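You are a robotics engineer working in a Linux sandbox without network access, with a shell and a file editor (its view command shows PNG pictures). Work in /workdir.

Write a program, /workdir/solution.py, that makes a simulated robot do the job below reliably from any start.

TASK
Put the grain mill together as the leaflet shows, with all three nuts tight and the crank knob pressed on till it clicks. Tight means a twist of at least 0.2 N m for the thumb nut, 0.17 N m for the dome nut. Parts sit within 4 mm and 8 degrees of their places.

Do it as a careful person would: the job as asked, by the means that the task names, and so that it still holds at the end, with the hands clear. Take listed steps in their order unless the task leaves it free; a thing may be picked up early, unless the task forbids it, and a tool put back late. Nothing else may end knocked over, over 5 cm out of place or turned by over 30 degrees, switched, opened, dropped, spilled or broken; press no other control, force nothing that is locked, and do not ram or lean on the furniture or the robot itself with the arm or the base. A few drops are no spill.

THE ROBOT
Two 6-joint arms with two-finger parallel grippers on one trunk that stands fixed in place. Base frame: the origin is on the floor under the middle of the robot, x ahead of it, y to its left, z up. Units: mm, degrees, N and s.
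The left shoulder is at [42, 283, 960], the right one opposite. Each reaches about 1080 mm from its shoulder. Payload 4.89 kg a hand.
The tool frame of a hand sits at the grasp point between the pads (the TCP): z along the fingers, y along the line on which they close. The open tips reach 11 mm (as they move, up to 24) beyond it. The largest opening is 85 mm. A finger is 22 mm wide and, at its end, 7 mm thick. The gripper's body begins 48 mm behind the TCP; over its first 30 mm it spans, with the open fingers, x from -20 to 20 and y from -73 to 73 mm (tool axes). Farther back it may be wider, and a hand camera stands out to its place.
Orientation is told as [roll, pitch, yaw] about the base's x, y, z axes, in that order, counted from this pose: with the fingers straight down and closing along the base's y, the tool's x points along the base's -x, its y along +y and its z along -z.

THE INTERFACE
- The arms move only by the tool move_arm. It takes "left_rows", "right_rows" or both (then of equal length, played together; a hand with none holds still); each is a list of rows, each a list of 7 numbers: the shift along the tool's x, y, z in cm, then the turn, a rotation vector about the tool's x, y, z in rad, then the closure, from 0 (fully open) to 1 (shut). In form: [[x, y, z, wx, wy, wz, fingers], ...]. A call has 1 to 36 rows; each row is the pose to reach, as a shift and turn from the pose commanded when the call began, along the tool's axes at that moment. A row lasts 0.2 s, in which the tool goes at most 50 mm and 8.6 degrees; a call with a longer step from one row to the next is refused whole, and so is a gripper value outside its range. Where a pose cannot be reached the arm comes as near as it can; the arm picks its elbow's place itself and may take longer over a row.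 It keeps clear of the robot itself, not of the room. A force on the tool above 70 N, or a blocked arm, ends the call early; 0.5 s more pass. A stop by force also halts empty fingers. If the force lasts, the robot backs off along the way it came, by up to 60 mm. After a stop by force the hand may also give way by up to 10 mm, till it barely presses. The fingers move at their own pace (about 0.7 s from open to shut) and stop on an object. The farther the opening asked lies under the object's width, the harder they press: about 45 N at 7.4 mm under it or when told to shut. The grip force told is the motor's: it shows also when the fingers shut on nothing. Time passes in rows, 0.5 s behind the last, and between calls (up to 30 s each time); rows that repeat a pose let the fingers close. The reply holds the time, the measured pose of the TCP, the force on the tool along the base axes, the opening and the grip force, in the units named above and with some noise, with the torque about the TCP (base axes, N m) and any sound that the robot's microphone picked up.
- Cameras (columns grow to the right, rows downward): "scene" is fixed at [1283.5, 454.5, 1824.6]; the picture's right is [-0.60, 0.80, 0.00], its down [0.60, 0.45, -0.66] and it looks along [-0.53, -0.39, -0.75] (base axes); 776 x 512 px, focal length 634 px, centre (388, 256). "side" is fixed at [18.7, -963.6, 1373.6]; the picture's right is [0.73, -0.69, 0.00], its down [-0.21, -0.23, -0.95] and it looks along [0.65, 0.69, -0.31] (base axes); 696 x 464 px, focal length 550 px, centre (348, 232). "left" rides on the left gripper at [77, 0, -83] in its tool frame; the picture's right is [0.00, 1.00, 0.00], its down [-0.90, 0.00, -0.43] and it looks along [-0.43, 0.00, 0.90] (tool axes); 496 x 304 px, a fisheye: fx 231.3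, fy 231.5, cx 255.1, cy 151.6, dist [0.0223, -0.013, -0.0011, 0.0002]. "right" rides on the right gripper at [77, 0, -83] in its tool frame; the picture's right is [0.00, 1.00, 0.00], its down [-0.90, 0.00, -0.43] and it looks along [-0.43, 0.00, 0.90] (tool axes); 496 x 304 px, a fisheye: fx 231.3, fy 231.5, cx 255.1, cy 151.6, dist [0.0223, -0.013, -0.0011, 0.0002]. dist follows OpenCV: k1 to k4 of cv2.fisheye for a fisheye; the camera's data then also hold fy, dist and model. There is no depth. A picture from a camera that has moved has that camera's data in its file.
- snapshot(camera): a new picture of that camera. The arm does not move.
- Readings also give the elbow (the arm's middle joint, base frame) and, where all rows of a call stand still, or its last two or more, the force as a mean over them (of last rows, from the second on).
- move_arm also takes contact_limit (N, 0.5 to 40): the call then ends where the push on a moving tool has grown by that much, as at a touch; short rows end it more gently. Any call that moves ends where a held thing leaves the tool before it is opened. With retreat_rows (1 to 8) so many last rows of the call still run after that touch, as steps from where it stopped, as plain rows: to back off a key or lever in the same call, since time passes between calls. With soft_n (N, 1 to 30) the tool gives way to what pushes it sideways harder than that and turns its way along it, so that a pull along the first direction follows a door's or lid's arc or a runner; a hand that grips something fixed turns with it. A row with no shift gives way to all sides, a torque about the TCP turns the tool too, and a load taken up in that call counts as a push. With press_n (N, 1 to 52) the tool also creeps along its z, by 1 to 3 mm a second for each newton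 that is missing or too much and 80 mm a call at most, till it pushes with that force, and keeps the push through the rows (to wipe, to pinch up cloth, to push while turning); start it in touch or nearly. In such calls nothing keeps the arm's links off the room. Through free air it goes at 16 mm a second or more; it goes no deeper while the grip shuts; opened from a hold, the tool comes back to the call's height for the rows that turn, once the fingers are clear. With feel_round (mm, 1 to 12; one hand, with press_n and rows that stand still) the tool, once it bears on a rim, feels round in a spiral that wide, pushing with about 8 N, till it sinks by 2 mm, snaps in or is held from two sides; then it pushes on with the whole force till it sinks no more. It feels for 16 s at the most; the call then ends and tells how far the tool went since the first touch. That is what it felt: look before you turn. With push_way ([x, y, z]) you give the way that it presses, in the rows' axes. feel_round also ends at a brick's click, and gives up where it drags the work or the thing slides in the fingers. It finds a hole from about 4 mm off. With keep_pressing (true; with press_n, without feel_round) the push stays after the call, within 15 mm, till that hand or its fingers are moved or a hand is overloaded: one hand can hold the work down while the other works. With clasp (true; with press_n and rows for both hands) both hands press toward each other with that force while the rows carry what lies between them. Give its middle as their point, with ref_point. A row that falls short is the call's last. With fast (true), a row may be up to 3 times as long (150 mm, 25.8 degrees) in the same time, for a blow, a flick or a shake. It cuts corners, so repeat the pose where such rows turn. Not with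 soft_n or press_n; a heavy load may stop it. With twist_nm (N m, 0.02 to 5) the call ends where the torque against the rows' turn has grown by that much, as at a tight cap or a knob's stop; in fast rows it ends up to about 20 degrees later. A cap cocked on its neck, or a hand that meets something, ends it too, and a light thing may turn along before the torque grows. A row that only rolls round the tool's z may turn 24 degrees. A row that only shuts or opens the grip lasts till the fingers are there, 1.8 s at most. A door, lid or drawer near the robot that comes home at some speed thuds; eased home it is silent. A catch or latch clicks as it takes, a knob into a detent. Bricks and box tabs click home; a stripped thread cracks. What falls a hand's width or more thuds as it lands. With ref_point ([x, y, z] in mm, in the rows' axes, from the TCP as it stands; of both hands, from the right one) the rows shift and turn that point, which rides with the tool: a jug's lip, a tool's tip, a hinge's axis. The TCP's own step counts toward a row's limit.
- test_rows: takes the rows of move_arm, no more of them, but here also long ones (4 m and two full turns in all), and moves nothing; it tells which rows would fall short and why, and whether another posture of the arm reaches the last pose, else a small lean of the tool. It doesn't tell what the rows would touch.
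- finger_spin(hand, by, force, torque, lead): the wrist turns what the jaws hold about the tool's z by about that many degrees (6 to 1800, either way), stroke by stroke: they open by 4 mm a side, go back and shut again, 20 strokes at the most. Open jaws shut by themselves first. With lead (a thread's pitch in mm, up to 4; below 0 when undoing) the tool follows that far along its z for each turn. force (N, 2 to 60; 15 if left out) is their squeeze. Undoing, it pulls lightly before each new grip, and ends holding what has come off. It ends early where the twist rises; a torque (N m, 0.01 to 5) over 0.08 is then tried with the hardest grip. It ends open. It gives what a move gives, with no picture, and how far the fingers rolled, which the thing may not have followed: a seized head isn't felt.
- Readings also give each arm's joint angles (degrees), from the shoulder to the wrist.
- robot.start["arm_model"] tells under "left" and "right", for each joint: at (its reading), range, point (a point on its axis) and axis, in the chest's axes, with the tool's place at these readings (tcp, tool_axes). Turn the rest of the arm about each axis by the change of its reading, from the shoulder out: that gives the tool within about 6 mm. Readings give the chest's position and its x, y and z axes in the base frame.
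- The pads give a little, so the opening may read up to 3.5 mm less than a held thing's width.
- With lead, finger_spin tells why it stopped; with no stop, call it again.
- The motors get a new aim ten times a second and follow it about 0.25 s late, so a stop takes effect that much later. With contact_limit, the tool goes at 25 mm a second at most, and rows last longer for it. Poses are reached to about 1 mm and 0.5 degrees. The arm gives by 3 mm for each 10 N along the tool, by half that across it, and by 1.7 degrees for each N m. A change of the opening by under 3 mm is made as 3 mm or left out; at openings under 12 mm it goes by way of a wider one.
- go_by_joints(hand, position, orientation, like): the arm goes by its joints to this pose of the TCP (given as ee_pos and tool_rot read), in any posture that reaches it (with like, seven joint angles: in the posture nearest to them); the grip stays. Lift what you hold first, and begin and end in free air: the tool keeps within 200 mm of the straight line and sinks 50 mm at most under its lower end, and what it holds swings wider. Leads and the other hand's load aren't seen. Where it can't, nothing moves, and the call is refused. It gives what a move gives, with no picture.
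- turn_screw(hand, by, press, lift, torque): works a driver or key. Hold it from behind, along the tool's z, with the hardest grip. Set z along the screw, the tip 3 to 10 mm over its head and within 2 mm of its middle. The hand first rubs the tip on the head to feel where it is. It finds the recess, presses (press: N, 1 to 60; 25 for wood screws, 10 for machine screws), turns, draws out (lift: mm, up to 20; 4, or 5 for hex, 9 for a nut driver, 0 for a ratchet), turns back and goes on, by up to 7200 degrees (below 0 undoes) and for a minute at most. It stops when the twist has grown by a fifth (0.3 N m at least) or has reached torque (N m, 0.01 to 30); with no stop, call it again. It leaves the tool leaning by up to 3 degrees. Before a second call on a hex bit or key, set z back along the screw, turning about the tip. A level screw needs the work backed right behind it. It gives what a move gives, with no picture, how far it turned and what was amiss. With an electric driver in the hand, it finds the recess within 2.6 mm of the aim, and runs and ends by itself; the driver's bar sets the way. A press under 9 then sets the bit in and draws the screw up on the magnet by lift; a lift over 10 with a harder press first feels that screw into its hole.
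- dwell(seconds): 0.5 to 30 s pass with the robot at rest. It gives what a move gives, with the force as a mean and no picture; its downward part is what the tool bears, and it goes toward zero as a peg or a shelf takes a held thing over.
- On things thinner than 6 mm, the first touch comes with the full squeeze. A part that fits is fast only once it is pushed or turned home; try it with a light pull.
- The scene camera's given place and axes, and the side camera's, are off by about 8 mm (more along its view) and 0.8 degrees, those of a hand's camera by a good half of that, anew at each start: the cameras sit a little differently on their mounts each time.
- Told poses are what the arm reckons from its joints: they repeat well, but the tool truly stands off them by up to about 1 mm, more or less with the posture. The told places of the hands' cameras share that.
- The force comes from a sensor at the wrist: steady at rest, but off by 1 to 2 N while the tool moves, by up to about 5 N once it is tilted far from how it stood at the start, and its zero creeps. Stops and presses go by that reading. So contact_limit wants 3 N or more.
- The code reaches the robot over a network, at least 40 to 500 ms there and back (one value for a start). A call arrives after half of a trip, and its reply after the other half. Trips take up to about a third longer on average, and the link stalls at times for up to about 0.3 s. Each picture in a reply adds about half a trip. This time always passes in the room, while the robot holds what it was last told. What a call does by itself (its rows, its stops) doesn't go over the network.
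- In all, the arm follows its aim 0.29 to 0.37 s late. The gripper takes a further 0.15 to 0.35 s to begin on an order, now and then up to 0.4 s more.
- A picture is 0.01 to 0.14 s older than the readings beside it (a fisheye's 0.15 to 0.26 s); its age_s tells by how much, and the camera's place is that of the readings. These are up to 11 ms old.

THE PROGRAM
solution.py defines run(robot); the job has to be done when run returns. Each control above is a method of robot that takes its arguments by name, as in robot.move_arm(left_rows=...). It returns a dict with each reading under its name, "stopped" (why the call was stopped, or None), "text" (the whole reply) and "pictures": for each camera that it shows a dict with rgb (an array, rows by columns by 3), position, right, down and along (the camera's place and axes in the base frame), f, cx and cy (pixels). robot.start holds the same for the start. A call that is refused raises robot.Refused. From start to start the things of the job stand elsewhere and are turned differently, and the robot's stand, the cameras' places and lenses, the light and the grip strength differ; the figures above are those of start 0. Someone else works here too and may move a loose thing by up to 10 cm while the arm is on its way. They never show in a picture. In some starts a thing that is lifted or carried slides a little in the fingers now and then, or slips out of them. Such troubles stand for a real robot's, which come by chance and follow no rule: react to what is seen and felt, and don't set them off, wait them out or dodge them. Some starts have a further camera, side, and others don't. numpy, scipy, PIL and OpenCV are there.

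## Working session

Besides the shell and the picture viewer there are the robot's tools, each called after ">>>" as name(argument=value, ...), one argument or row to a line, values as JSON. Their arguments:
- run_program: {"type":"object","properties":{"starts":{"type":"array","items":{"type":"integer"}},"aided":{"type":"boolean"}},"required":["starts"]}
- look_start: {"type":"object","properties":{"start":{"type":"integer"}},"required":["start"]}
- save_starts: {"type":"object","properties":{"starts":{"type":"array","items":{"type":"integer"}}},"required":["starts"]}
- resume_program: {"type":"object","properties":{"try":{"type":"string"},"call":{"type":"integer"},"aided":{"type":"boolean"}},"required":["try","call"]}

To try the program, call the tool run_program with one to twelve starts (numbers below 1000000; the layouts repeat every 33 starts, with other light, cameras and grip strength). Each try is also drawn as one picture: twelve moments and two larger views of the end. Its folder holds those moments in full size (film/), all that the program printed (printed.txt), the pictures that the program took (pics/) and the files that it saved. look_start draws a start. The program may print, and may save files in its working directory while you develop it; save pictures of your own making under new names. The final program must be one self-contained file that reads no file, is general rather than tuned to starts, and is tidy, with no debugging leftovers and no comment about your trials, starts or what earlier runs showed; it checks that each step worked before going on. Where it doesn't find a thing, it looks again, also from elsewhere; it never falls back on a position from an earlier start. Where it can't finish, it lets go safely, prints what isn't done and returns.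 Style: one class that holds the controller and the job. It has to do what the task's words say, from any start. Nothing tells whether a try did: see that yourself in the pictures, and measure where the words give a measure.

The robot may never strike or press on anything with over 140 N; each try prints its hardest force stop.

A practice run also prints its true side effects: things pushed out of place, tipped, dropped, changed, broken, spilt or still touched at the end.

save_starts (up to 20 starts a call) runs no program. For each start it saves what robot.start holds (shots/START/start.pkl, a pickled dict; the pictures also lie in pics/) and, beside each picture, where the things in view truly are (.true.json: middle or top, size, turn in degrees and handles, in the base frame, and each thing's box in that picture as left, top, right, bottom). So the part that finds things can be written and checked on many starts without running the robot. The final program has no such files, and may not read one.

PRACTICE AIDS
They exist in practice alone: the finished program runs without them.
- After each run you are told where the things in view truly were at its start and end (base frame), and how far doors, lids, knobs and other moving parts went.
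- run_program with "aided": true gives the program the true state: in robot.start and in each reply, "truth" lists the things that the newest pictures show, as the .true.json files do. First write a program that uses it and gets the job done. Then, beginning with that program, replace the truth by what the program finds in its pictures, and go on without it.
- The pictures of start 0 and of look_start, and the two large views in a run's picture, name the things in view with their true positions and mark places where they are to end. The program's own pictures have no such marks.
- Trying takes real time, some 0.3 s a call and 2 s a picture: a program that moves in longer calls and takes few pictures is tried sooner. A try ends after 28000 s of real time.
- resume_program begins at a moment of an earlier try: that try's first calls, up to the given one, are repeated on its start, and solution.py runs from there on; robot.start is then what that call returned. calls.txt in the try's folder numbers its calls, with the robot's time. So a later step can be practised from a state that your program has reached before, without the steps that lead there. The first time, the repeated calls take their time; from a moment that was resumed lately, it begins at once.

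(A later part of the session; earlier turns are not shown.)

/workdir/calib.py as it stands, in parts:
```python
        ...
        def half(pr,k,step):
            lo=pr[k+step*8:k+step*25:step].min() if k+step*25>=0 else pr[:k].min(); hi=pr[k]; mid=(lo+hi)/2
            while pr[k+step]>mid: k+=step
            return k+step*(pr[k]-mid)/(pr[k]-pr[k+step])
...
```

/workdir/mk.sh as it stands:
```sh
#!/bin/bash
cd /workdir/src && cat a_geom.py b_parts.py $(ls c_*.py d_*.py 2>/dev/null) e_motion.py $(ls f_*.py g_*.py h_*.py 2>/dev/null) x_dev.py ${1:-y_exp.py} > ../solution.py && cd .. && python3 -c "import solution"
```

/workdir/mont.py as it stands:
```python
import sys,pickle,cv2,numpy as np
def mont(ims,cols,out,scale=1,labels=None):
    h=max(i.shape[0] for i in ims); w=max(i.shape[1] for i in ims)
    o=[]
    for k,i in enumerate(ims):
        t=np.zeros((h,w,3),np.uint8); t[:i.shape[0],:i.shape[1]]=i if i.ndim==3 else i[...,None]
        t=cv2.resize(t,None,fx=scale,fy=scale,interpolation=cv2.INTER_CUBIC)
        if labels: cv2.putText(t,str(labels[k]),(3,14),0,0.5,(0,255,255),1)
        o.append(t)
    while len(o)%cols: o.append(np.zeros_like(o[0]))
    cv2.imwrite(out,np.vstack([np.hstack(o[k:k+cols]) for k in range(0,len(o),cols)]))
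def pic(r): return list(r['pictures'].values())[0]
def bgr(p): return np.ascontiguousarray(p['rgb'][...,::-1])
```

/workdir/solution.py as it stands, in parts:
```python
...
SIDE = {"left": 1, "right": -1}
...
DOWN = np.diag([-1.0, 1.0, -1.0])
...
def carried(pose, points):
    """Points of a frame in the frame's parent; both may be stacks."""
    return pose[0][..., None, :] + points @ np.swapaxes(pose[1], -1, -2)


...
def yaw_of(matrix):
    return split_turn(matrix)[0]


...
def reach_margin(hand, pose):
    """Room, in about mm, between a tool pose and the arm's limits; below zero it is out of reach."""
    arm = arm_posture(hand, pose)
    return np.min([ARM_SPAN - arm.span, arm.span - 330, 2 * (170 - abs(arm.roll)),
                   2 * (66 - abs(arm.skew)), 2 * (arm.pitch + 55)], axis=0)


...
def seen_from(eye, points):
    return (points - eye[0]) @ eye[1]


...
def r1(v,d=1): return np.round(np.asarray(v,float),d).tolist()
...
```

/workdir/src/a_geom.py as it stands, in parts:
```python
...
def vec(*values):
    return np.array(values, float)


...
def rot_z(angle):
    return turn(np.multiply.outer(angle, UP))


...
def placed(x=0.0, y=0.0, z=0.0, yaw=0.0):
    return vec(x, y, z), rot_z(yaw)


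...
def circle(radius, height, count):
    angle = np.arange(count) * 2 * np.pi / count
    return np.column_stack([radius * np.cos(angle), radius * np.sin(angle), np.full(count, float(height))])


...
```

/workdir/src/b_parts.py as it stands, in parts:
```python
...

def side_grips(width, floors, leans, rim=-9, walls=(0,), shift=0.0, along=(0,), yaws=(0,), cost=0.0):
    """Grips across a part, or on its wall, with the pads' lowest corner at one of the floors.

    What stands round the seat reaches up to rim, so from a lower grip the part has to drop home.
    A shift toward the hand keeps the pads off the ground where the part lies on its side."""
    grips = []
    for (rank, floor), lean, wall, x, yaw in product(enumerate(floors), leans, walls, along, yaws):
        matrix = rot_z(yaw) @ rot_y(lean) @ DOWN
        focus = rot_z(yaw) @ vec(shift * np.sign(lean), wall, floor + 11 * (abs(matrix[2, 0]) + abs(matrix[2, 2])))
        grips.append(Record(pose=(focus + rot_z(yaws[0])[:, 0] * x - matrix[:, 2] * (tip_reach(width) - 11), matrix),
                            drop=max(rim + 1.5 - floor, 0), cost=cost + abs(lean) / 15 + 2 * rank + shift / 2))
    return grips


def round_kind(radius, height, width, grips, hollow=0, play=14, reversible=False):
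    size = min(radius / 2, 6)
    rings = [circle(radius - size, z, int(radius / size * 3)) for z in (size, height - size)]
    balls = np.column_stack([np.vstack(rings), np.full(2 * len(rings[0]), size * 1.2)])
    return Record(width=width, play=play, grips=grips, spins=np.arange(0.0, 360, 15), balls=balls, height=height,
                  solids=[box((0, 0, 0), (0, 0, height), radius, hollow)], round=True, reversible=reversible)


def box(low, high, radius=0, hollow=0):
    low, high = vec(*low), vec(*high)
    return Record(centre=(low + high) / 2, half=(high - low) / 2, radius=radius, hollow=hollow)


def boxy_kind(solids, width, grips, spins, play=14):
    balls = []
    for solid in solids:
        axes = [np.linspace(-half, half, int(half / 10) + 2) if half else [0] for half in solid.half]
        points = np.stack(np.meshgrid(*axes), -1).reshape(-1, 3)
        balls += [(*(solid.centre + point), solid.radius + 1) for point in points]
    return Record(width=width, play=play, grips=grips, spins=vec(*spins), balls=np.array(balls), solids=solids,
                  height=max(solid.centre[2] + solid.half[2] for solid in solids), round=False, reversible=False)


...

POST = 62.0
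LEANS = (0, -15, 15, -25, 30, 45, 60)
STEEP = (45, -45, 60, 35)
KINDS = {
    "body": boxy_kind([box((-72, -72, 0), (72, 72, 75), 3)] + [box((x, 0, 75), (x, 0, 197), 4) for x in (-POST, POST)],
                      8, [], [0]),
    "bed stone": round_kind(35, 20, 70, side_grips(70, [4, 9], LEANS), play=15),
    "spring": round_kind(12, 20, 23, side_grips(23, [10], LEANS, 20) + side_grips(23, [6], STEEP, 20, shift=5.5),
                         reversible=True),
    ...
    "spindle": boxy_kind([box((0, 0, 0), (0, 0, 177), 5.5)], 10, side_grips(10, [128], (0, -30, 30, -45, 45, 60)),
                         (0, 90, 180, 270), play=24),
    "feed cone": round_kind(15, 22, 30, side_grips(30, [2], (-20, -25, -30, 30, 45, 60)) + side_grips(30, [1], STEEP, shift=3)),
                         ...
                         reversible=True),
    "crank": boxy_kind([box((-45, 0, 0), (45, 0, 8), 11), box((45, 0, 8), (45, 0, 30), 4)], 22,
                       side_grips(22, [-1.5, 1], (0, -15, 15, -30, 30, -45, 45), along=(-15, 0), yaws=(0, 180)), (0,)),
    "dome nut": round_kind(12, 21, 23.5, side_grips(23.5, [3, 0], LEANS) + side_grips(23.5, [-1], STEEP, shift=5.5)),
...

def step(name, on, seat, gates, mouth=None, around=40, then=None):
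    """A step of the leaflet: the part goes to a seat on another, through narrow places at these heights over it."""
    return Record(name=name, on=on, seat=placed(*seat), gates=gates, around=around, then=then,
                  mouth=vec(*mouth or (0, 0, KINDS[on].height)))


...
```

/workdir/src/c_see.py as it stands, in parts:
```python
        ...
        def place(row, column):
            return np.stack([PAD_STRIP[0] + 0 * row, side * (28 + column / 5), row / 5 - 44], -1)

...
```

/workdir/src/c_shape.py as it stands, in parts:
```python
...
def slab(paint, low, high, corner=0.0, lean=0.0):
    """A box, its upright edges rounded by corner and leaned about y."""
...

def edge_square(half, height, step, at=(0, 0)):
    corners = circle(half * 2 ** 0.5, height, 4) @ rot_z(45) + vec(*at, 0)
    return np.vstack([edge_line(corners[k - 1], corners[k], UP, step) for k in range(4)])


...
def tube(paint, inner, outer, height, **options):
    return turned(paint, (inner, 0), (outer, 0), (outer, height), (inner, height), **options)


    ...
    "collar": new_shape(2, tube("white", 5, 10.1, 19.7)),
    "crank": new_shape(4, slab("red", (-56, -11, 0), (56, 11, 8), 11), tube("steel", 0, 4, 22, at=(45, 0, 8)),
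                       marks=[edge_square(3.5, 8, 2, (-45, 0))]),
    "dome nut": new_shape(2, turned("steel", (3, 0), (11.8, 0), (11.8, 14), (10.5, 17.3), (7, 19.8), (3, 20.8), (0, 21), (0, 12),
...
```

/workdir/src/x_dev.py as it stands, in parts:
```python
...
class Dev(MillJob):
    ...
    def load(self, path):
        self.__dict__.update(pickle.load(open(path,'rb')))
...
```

```bash
cd /workdir; cat dv.py; cat ts.py; python3 -c "
import pickle
T=pickle.load(open('truth0.pkl','rb'))
print(len(T)); print(T[0][:3] if isinstance(T[0],list) else T[0])
F=pickle.load(open('found0.pkl','rb')); print(type(F), list(F)[:20]); k=list(F)[0]; print(F[k].keys() if isinstance(F[k],dict) else F[k])"
```

```text
import pickle,glob,time,sys
from solution import *
from mont import mont
from ds import hcat,vcat
STARTS=sorted(int(f[6:-4]) for f in glob.glob('views/*.pkl'))
T0=pickle.load(open('/workdir/truth0.pkl','rb'))
def tnames(tr):
    return Dev.truth(None,{'truth':tr})
def loadv(st):
    vs,M=pickle.load(open(f'views/{st}.pkl','rb')); T={}
    for v in vs: v.rgb=v.rgb.astype(np.float32); v.mount=M[v.hand]; develop(v,v.mount)
    for v in vs[::-1]: T.update(tnames(v.truth))
    T.update(tnames(T0[st%33]))
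    if 'crank knob' in T: T['knob']=T['crank knob']
    return vs,T
def grid(v,c,half,n):
    a=unit(vec(*c)-v.eye[0]); r=unit(np.cross(a,UP)) if abs(a[2])<.995 else vec(0,-1,0); d=np.cross(a,r); g=np.linspace(-half,half,n)
    return vec(*c)+g[None,:,None]*r+g[:,None,None]*d,(a,r,d)
def crop(v,c,half,n=160,gain=1.25,pts=None,cols=None):
    P,(a,r,d)=grid(v,c,half,n); im=sample(v.rgb,to_pixels(v.lens,v.eye,P),cv2.INTER_CUBIC)
    im=np.ascontiguousarray((255*(np.clip(im,0,255)/255)**(1/gain)).astype(np.uint8)[...,::-1])
    if pts is not None:
        q=pts-v.eye[0]; D=np.linalg.norm(vec(*c)-v.eye[0]); q=q/(q@a)[:,None]*D
        for k,(x,y) in enumerate(zip((q@r/half+1)/2*(n-1),(q@d/half+1)/2*(n-1))):
            if 0<=x<n-1 and 0<=y<n-1: im[int(round(y)),int(round(x))]=(0,255,0) if cols is None else cols[k]
    return im
def near(vs,c,k=1):
    out=[]
    for v in vs:
        u=to_pixels(v.lens,v.eye,vec(*c))
        if 40<u[0]<456 and 20<u[1]<(240 if 215<u[0]<295 else 165): out.append((np.linalg.norm(v.eye[0]-c),len(out),v))
    return [v for _,_,v in sorted(out)[:k]]
def S(vs): return [(v,v.eye) for v in vs]
def over(v,shape,pose,half,n=200,**k):
    p,d,s=outline(shape,seen_from(pose,v.eye[0])[None]); return crop(v,pose[0]+pose[1]@shape.centre,half,n,pts=carried(pose,p[s]),**k)
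def shp(n): return SHAPES[PART_KINDS.get(n,n)]
def tpose(t): return (vec(t['centre'][0],t['centre'][1],t['foot_top_z'][0]),rot_z(t['yaw']))
def ortho(vs,xr,yr,z,s=.5,st=20,gain=1.3):
    y,x=np.meshgrid(np.arange(yr[1],yr[0],-s),np.arange(xr[1],xr[0],-s)); G=np.stack([x,y,0*x+z],-1); I=[];W=[]
    for v in vs:
        u=to_pixels(v.lens,v.eye,G); I.append(sample(v.rgb,u,cv2.INTER_CUBIC)); W.append(sample(v.clear,u,0)*(300/np.linalg.norm(G-v.eye[0],axis=-1))**6)
    I=np.array(I);W=np.array(W)[...,None]; im=(I*W).sum(0)/(W.sum(0)+1e-9)
    im=np.ascontiguousarray((255*(np.clip(im,0,255)/255)**(1/gain)).astype(np.uint8)[...,::-1])
    for a in range(int(np.ceil(xr[0]/st))*st,xr[1],st):
        for b in range(int(np.ceil(yr[0]/st))*st,yr[1],st):
            q=(int((yr[1]-b)/s),int((xr[1]-a)/s)); cv2.circle(im,q,1,(0,255,0) if a%100 or b%100 else (0,0,255),-1)
            if a%100==0 and b%100==0: cv2.putText(im,f'{a},{b}',q,0,.35,(0,255,255))
    return im
from dv import *
def run_survey(V):
    floor=[block((700,0),COUNTER,(2000,2000),radius=5)]; scene=Record(screens=np.array(floor),ground=np.array(floor)); found={}; sc={}
    def best(n,spots):
        F=search(LOOKS[n],spots,V,scene); sc[n],found[n]=F[0].score,F[0].pose; return F[0].pose[0]
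    b=best('body',sweep(LOOKS['body'],(vec(590,-200),vec(810,160)),V,scene,2))
    o=best('small board',sweep(LOOKS['small board'],(b[:2]+[-80,-310],b[:2]+[80,-150]),V,scene,2))
    for n,f in FIXTURES.items():
        if n not in found: best(n,[o+f.place+SHAPES[n].centre])
    scene.ground=np.array(floor+[b for n in ('small board','long board') for b in part_blocks(FIXTURES[n],found[n])])
    blocks=part_blocks(KINDS['body'],found['body'])+part_blocks(FIXTURES['leaflet'],found['leaflet'])
    for n in ('body','sponge','leaflet'): account_for(V,SHAPES[n],found[n])
    l=found['long board'][0]; Z=[(o[:2]+[-130,-190],o[:2]+[150,170]),(l[:2]+[-130,-280],l[:2]+[130,300])]
    best('spindle',[carried(found['long board'],vec(60,-55,90)[None])[0]])
    for z,stage in ((1,('tray','hopper','casing','runner stone','bed stone')),(0,('bridge','crank','knob')),(0,('spring','feed cone','first thumb nut','second thumb nut','bushing','collar','dome nut'))):
      for least in (.42,.32,.2):
        scene.screens=np.array(blocks); names=[n for n in stage if n not in found]
        if not names: break
        fits={k:search(LOOKS[k],sweep(LOOKS[k],Z[z],V,scene,3 if SHAPES[k].size>60 else 5),V,scene) for k in {PART_KINDS[n] for n in names}}
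        others=np.array([b for m,q in found.items() if m in PART_KINDS for b in part_blocks(KINDS[PART_KINDS[m]],q)])
        for n,f in assign({n:[f for f in fits[PART_KINDS[n]] if block_offsets(others,f.centre)[0].min()>5] for n in names}).items():
            if f.score>least:
                found[n],sc[n]=f.pose,f.score; account_for(V,shp(n),f.pose)
                if n in('tray','hopper','casing'): blocks+=part_blocks(KINDS[n],f.pose)
    return found,sc
if __name__=='__main__':
  res={}
  for s in eval(sys.argv[1]):
    vs,T=loadv(s); V=[v for v in vs if v.name=='survey']; t=time.process_time()
    found,sc=run_survey(V); res[s]=found; out=[]
    for n in PART_KINDS:
        if n not in found: out.append(f'!!{n} none'); continue
        p=found[n]; c=p[0]+p[1]@shp(n).centre
        tc=[T[m] for m in T if PART_KINDS.get(m)==PART_KINDS[n]]
        if not tc: out+=[f'{n[:6]}? {sc[n]:.2f} t{slant(p[1]):.0f}']*int(sc[n]<.4); continue
        tt=min(tc,key=lambda x:np.linalg.norm(vec(*x['centre'])-c)); e=np.linalg.norm(vec(*tt['centre'])-c); dt=slant(p[1])-tt['tilt']
        if n in('spring','collar') and slant(p[1])>90: dt=180-slant(p[1])-tt['tilt']
        if e>8: out.append(f"!!{n[:9]} {sc[n]:.2f} e{e:.0f} t{tt['tilt']}")
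        elif e>3.5 or abs(dt)>12 or sc[n]<.27: out.append(f"{n[:9]} {sc[n]:.2f} e{e:.0f} t{slant(p[1]):.0f}/{tt['tilt']}")
    rel=seen_from(found['small board'],vec(*T['bridge']['centre']))[:2]-[0,92]
    if abs(rel).max()>3: out.append(f'!!board {r1(rel,0)}')
    lf=found['leaflet'][0]-found['sponge'][0]-[-168,-306,0]; 
    if abs(lf).max()>6: out.append(f'leaf {r1(lf[:2],0)}')
    lf=found['scale'][0]-found['sponge'][0]-[-40,-180,0]; 
    if abs(lf).max()>4: out.append(f'scale {r1(lf[:2],0)}')
    print(s,f'{time.process_time()-t:.0f}s',' | '.join(out),flush=True)
  pickle.dump(res,open(f'found{sys.argv[2]}.pkl','wb'))
36
[{'name': 'mill body', 'centre': [737.0, -29.0, 1013.0], 'size': [150.0, 150.0, 197.0], 'yaw': 1.0, 'tilt': 0, 'foot_top_z': [915.0, 1112.0], 'box': [74, 171, 179, 260]}, {'name': 'bed stone', 'centre': [659.0, 486.0, 933.0], 'size': [70.0, 70.0, 20.0], 'yaw': 51.0, 'tilt': 0, 'foot_top_z': [923.0, 943.0], 'box': [368, 159, 403, 195]}, {'name': 'mill spring', 'centre': [843.0, -343.0, 933.0], 'size': [24.0, 24.0, 20.0], 'yaw': 118.0, 'tilt': 0, 'foot_top_z': [923.0, 943.0], 'box': [53, 220, 64, 233]}]
<class 'dict'> [33, 35, 37, 39, 41, 43, 45, 47, 49, 51, 53, 55, 58, 61]
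dict_keys(['body', 'small board', 'long board', 'scale', 'sponge', 'leaflet', 'spindle', 'tray', 'hopper', 'casing', 'runner stone', 'bed stone', 'bridge', 'crank', 'knob', 'first thumb nut', 'second thumb nut', 'bushing', 'collar', 'spring', 'feed cone', 'dome nut'])
```

```bash
cd /workdir; df -h . | tail -1; du -sh runs views shots; cp -r src src_bak1
python3 - <<'E'
import re
def sub(f,a,b,n=1):
    s=open('src/'+f).read(); assert a in s,(f,a); open('src/'+f,'w').write(s.replace(a,b) if n==0 else s.replace(a,b,n))
sub('c_shape.py','''slab("red", (-56, -11, 0), (56, 11, 8), 11), tube("steel", 0, 4, 22, at=(45, 0, 8)),
                       marks=[edge_square(3.5, 8, 2, (-45, 0))]),''','''slab("red", (-11, -11, 0), (101, 11, 8), 11), tube("steel", 0, 4, 22, at=(PIN, 0, 8)),
                       marks=[edge_square(3.5, 8, 2)]),''')
sub('c_shape.py','''def edge_square(half, height, step, at=(0, 0)):
    corners = circle(half * 2 ** 0.5, height, 4) @ rot_z(45) + vec(*at, 0)''','''def edge_square(half, height, step):
    corners = circle(half * 2 ** 0.5, height, 4) @ rot_z(45)''')
sub('b_parts.py','''boxy_kind([box((-45, 0, 0), (45, 0, 8), 11), box((45, 0, 8), (45, 0, 30), 4)], 22,
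                       side_grips(22, [-1.5, 1], (0, -15, 15, -30, 30, -45, 45), along=(-15, 0), yaws=(0, 180)), (0,)),''',
'''boxy_kind([box((0, 0, 0), (PIN, 0, 8), 11), box((PIN, 0, 8), (PIN, 0, 30), 4)], 22,
                       side_grips(22, [-1.5, 1], (0, -15, 15, -30, 30, -45, 45), along=(30, 45), yaws=(0, 180)), (0,),
                       fits=SQUARE),''')
sub('b_parts.py','POST = 62.0\n','POST = 62.0\nPIN = 90.0\nSQUARE = (0, 90, 180, 270)\n')
sub('b_parts.py','''                         (0, 90, 180, 270), play=24),''','''                         SQUARE, play=24),''')
sub('b_parts.py','def boxy_kind(solids, width, grips, spins, play=14):','def boxy_kind(solids, width, grips, spins, play=14, fits=None):')
sub('b_parts.py','''    return Record(width=width, play=play, grips=grips, spins=vec(*spins), balls=np.array(balls), solids=solids,
                  height=max(solid.centre[2] + solid.half[2] for solid in solids), round=False, reversible=False)''',
'''    return Record(width=width, play=play, grips=grips, spins=vec(*spins), fits=vec(*fits or spins), balls=np.array(balls),
                  solids=solids, height=max(solid.centre[2] + solid.half[2] for solid in solids), round=False, reversible=False)''')
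sub('b_parts.py','''    return Record(width=width, play=play, grips=grips, spins=np.arange(0.0, 360, 15), balls=balls, height=height,
''','''    spins = np.arange(0.0, 360, 15)
    return Record(width=width, play=play, grips=grips, spins=spins, fits=spins, balls=balls, height=height,
''')
sub('b_parts.py','along=(0,), yaws=(0,), cost=0.0):','along=(0,), yaws=(0,)):')
sub('b_parts.py','cost=cost + abs(lean)','cost=abs(lean)')
s=open('src/b_parts.py').read()
s=s[:s.index('def step(name')]+'''def step(name, on, seat, gates, mouth=None, around=40, keyed=False):
    """A step of the leaflet: the part goes to a seat on another, through narrow places at these heights over it.

    The seat is measured by what shows around its mouth; a keyed part has a square at its last narrow place."""
    return Record(name=name, on=on, seat=placed(*seat), gates=vec(*gates), around=around, keyed=keyed,
                  mouth=vec(*mouth or (0, 0, KINDS[on].height)))


STEPS = {each.name: each for each in [
    step("bed stone", "body", (0, 0, 75), (6,), (0, 0, 75), 110),
    step("spring", "bed stone", (0, 0, 0), (20,)),
    step("runner stone", "body", (0, 0, 95), (6,), (0, 0, 75), 110),
    step("spindle", "runner stone", (0, 0, -37), (59, 18), keyed=True),
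    step("feed cone", "spindle", (0, 0, 59), (118, 104, 96)),
    step("casing", "body", (0, 0, 75), (42,), (0, 0, 75), 110),
    step("hopper", "casing", (0, 0, 43), (18, 7), around=55),
    step("bridge", "body", (0, 0, 175), (60, 22), around=75),
    step("first thumb nut", "body", (POST, 0, 192.5), (4.5,), (POST, 0, 197)),
    step("second thumb nut", "body", (-POST, 0, 192.5), (4.5,), (-POST, 0, 197)),
    step("bushing", "spindle", (0, 0, 118), (59, 45, 37, 9)),
    step("collar", "spindle", (0, 0, 137), (40, 26, 18)),
    step("crank", "spindle", (0, 0, 157), (20, 6), keyed=True),
    step("dome nut", "spindle", (0, 0, 171.3), (5.7,)),
    step("knob", "crank", (PIN, 0, 10), (20,), (PIN, 0, 30)),
    step("tray", "body", (0, -84, 11.4), (0,), (0, -75, 40), 90),
]}

# A nut's pitch, how far it runs down, the twist that it gets, and the opening with which fingertips bear on its top.
THUMB_THREAD = Record(pitch=1.25, travel=7.5, twist=0.28, opening=0, bearing=15)
THREADS = {"first thumb nut": THUMB_THREAD, "second thumb nut": THUMB_THREAD,
           "dome nut": Record(pitch=1.0, travel=6.3, twist=0.25, opening=17, bearing=18)}
TRAY_HOME = placed(0, -28.5, 10)
'''
open('src/b_parts.py','w').write(s)
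E
sed -n 1,40p src/b_parts.py | head -5; grep -n "FULL_OPENING" src/*.py | cut -c1-170
```

```text
/dev/vda        252G  3.2G   79G   4% /
1.2G	runs
341M	views
168M	shots


# ---------------------------------------------------------------- the parts
# A part's frame has its origin under its middle, z up as it sits in the mill.

src/a_geom.py:17:FULL_OPENING = 85.3
src/e_motion.py:16:        self.closure = {hand: float(np.clip(1 - self.opening(hand) / FULL_OPENING, 0, 1)) for hand in SIDE}
src/e_motion.py:137:        self.closure[hand] = float(np.clip(1 - opening / FULL_OPENING, 0, 1))
src/e_motion.py:154:        balls = gripper_balls(np.clip(self.opening(hand), 0, FULL_OPENING))
src/e_motion.py:158:        return np.vstack([balls, gripper_balls(FULL_OPENING * (1 - self.closure[hand]))])
src/x_dev.py:50:        self.closure[hand]=max(0,1-(part.kind.width+part.kind.play)/FULL_OPENING)
src/x_dev.py:63:        self.set_jaws(hand,min(FULL_OPENING,hold.part.kind.width+(play or hold.part.kind.play))); self.held[hand]=None
```

```bash
cd /workdir; ./mk.sh; python3 - <<'E'
import pickle
from solution import *
F={**pickle.load(open('found0.pkl','rb')),**pickle.load(open('found1.pkl','rb'))}
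T0=pickle.load(open('truth0.pkl','rb'))
for s in sorted(F,key=lambda s:s%33):
    f=F[s]; b=f['small board']; t=[x for x in T0[s%33] if x['name']=='mill body'][0]
    body=(f['body'][0],rot_z(t['yaw']))
    spots=carried(body,vec(POST,0,245,-POST,0,245,0,0,290).reshape(3,3))
    m=np.max([reach_margin(h,(spots,np.array([DOWN]*3))) for h in SIDE],0)
    print(s%33,r1(b[0][:2],0),round(yaw_of(b[1]),1),'long',r1(seen_from(b,f['long board'][0])[:2],0),round(yaw_of(f['long board'][1]),1),'body',r1(seen_from(b,body[0])[:2],0),t['yaw'],r1(m,0))
E
```

```text
0 [750.0, -255.0] -0.0 long [-0.0, 564.0] -0.0 body [-13.0, 227.0] 1.0 [-38.0, 54.0, -17.0]
1 [700.0, -306.0] -0.1 long [3.0, 578.0] -4.1 body [-43.0, 231.0] 3.0 [40.0, 110.0, 57.0]
2 [650.0, -155.0] -0.1 long [25.0, 573.0] 0.3 body [28.0, 216.0] 86.0 [86.0, 42.0, 38.0]
3 [647.0, -143.0] 4.4 long [46.0, 572.0] -0.4 body [32.0, 232.0] -90.0 [63.0, 110.0, 61.0]
4 [700.0, -305.0] -0.0 long [-1.0, 572.0] -2.3 body [-17.0, 231.0] -78.0 [79.0, 50.0, 39.0]
5 [650.0, -255.0] 0.1 long [1.0, 563.0] -0.2 body [35.0, 232.0] 1.0 [-1.0, 87.0, 17.0]
6 [750.0, -355.0] -0.0 long [1.0, 565.0] 0.1 body [2.0, 233.0] -88.0 [50.0, 12.0, 6.0]
7 [650.0, -255.0] -0.0 long [17.0, 558.0] -4.6 body [-5.0, 223.0] -92.0 [104.0, 74.0, 48.0]
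8 [750.0, -204.0] 0.0 long [31.0, 584.0] 0.4 body [-25.0, 227.0] -85.0 [18.0, 44.0, -10.0]
9 [700.0, -305.0] -0.0 long [14.0, 559.0] -1.8 body [-32.0, 223.0] -93.0 [105.0, 52.0, 52.0]
10 [700.0, -256.0] -0.1 long [3.0, 563.0] -4.3 body [27.0, 221.0] -90.0 [43.0, 16.0, -8.0]
11 [700.0, -305.0] -0.1 long [4.0, 564.0] 1.6 body [8.0, 220.0] -95.0 [78.0, 23.0, 25.0]
12 [650.0, -305.0] -0.1 long [-1.0, 565.0] 0.1 body [-2.0, 225.0] -170.0 [110.0, 46.0, 65.0]
13 [749.0, -206.0] -0.0 long [0.0, 565.0] 0.1 body [-28.0, 232.0] -77.0 [12.0, 54.0, -7.0]
14 [649.0, -205.0] -0.1 long [-1.0, 565.0] -0.0 body [21.0, 236.0] -87.0 [55.0, 85.0, 30.0]
15 [649.0, -356.0] -0.1 long [-1.0, 565.0] -0.1 body [4.0, 220.0] -78.0 [110.0, 97.0, 82.0]
16 [699.0, -255.0] -0.1 long [18.0, 569.0] 1.6 body [5.0, 229.0] -96.0 [61.0, 31.0, 5.0]
17 [657.0, -289.0] -0.3 long [-10.0, 550.0] 0.0 body [-28.0, 219.0] 85.0 [71.0, 110.0, 73.0]
18 [650.0, -255.0] 0.0 long [1.0, 564.0] -0.5 body [14.0, 231.0] -95.0 [89.0, 62.0, 32.0]
19 [651.0, -305.0] 0.1 long [0.0, 565.0] 0.0 body [-9.0, 212.0] 90.0 [77.0, 110.0, 74.0]
20 [649.0, -205.0] -0.1 long [-2.0, 592.0] -1.5 body [-1.0, 236.0] -82.0 [67.0, 105.0, 45.0]
21 [700.0, -306.0] -0.1 long [-0.0, 566.0] 0.0 body [-27.0, 244.0] -89.0 [92.0, 42.0, 41.0]
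22 [650.0, -156.0] -0.2 long [-4.0, 557.0] -1.6 body [-32.0, 210.0] -92.0 [84.0, 110.0, 75.0]
24 [641.0, -296.0] -1.4 long [-2.0, 575.0] -0.7 body [14.0, 231.0] -80.0 [94.0, 59.0, 51.0]
25 [705.0, -249.0] -0.7 long [-11.0, 559.0] 0.1 body [-34.0, 225.0] -93.0 [80.0, 57.0, 25.0]
27 [710.0, -297.0] -1.7 long [-25.0, 556.0] 0.0 body [-24.0, 222.0] -97.0 [89.0, 29.0, 33.0]
28 [750.0, -205.0] -0.1 long [10.0, 570.0] -2.0 body [26.0, 222.0] 170.0 [25.0, -76.0, -49.0]
29 [650.0, -305.0] 0.0 long [-8.0, 579.0] -1.3 body [9.0, 222.0] -81.0 [103.0, 68.0, 59.0]
```

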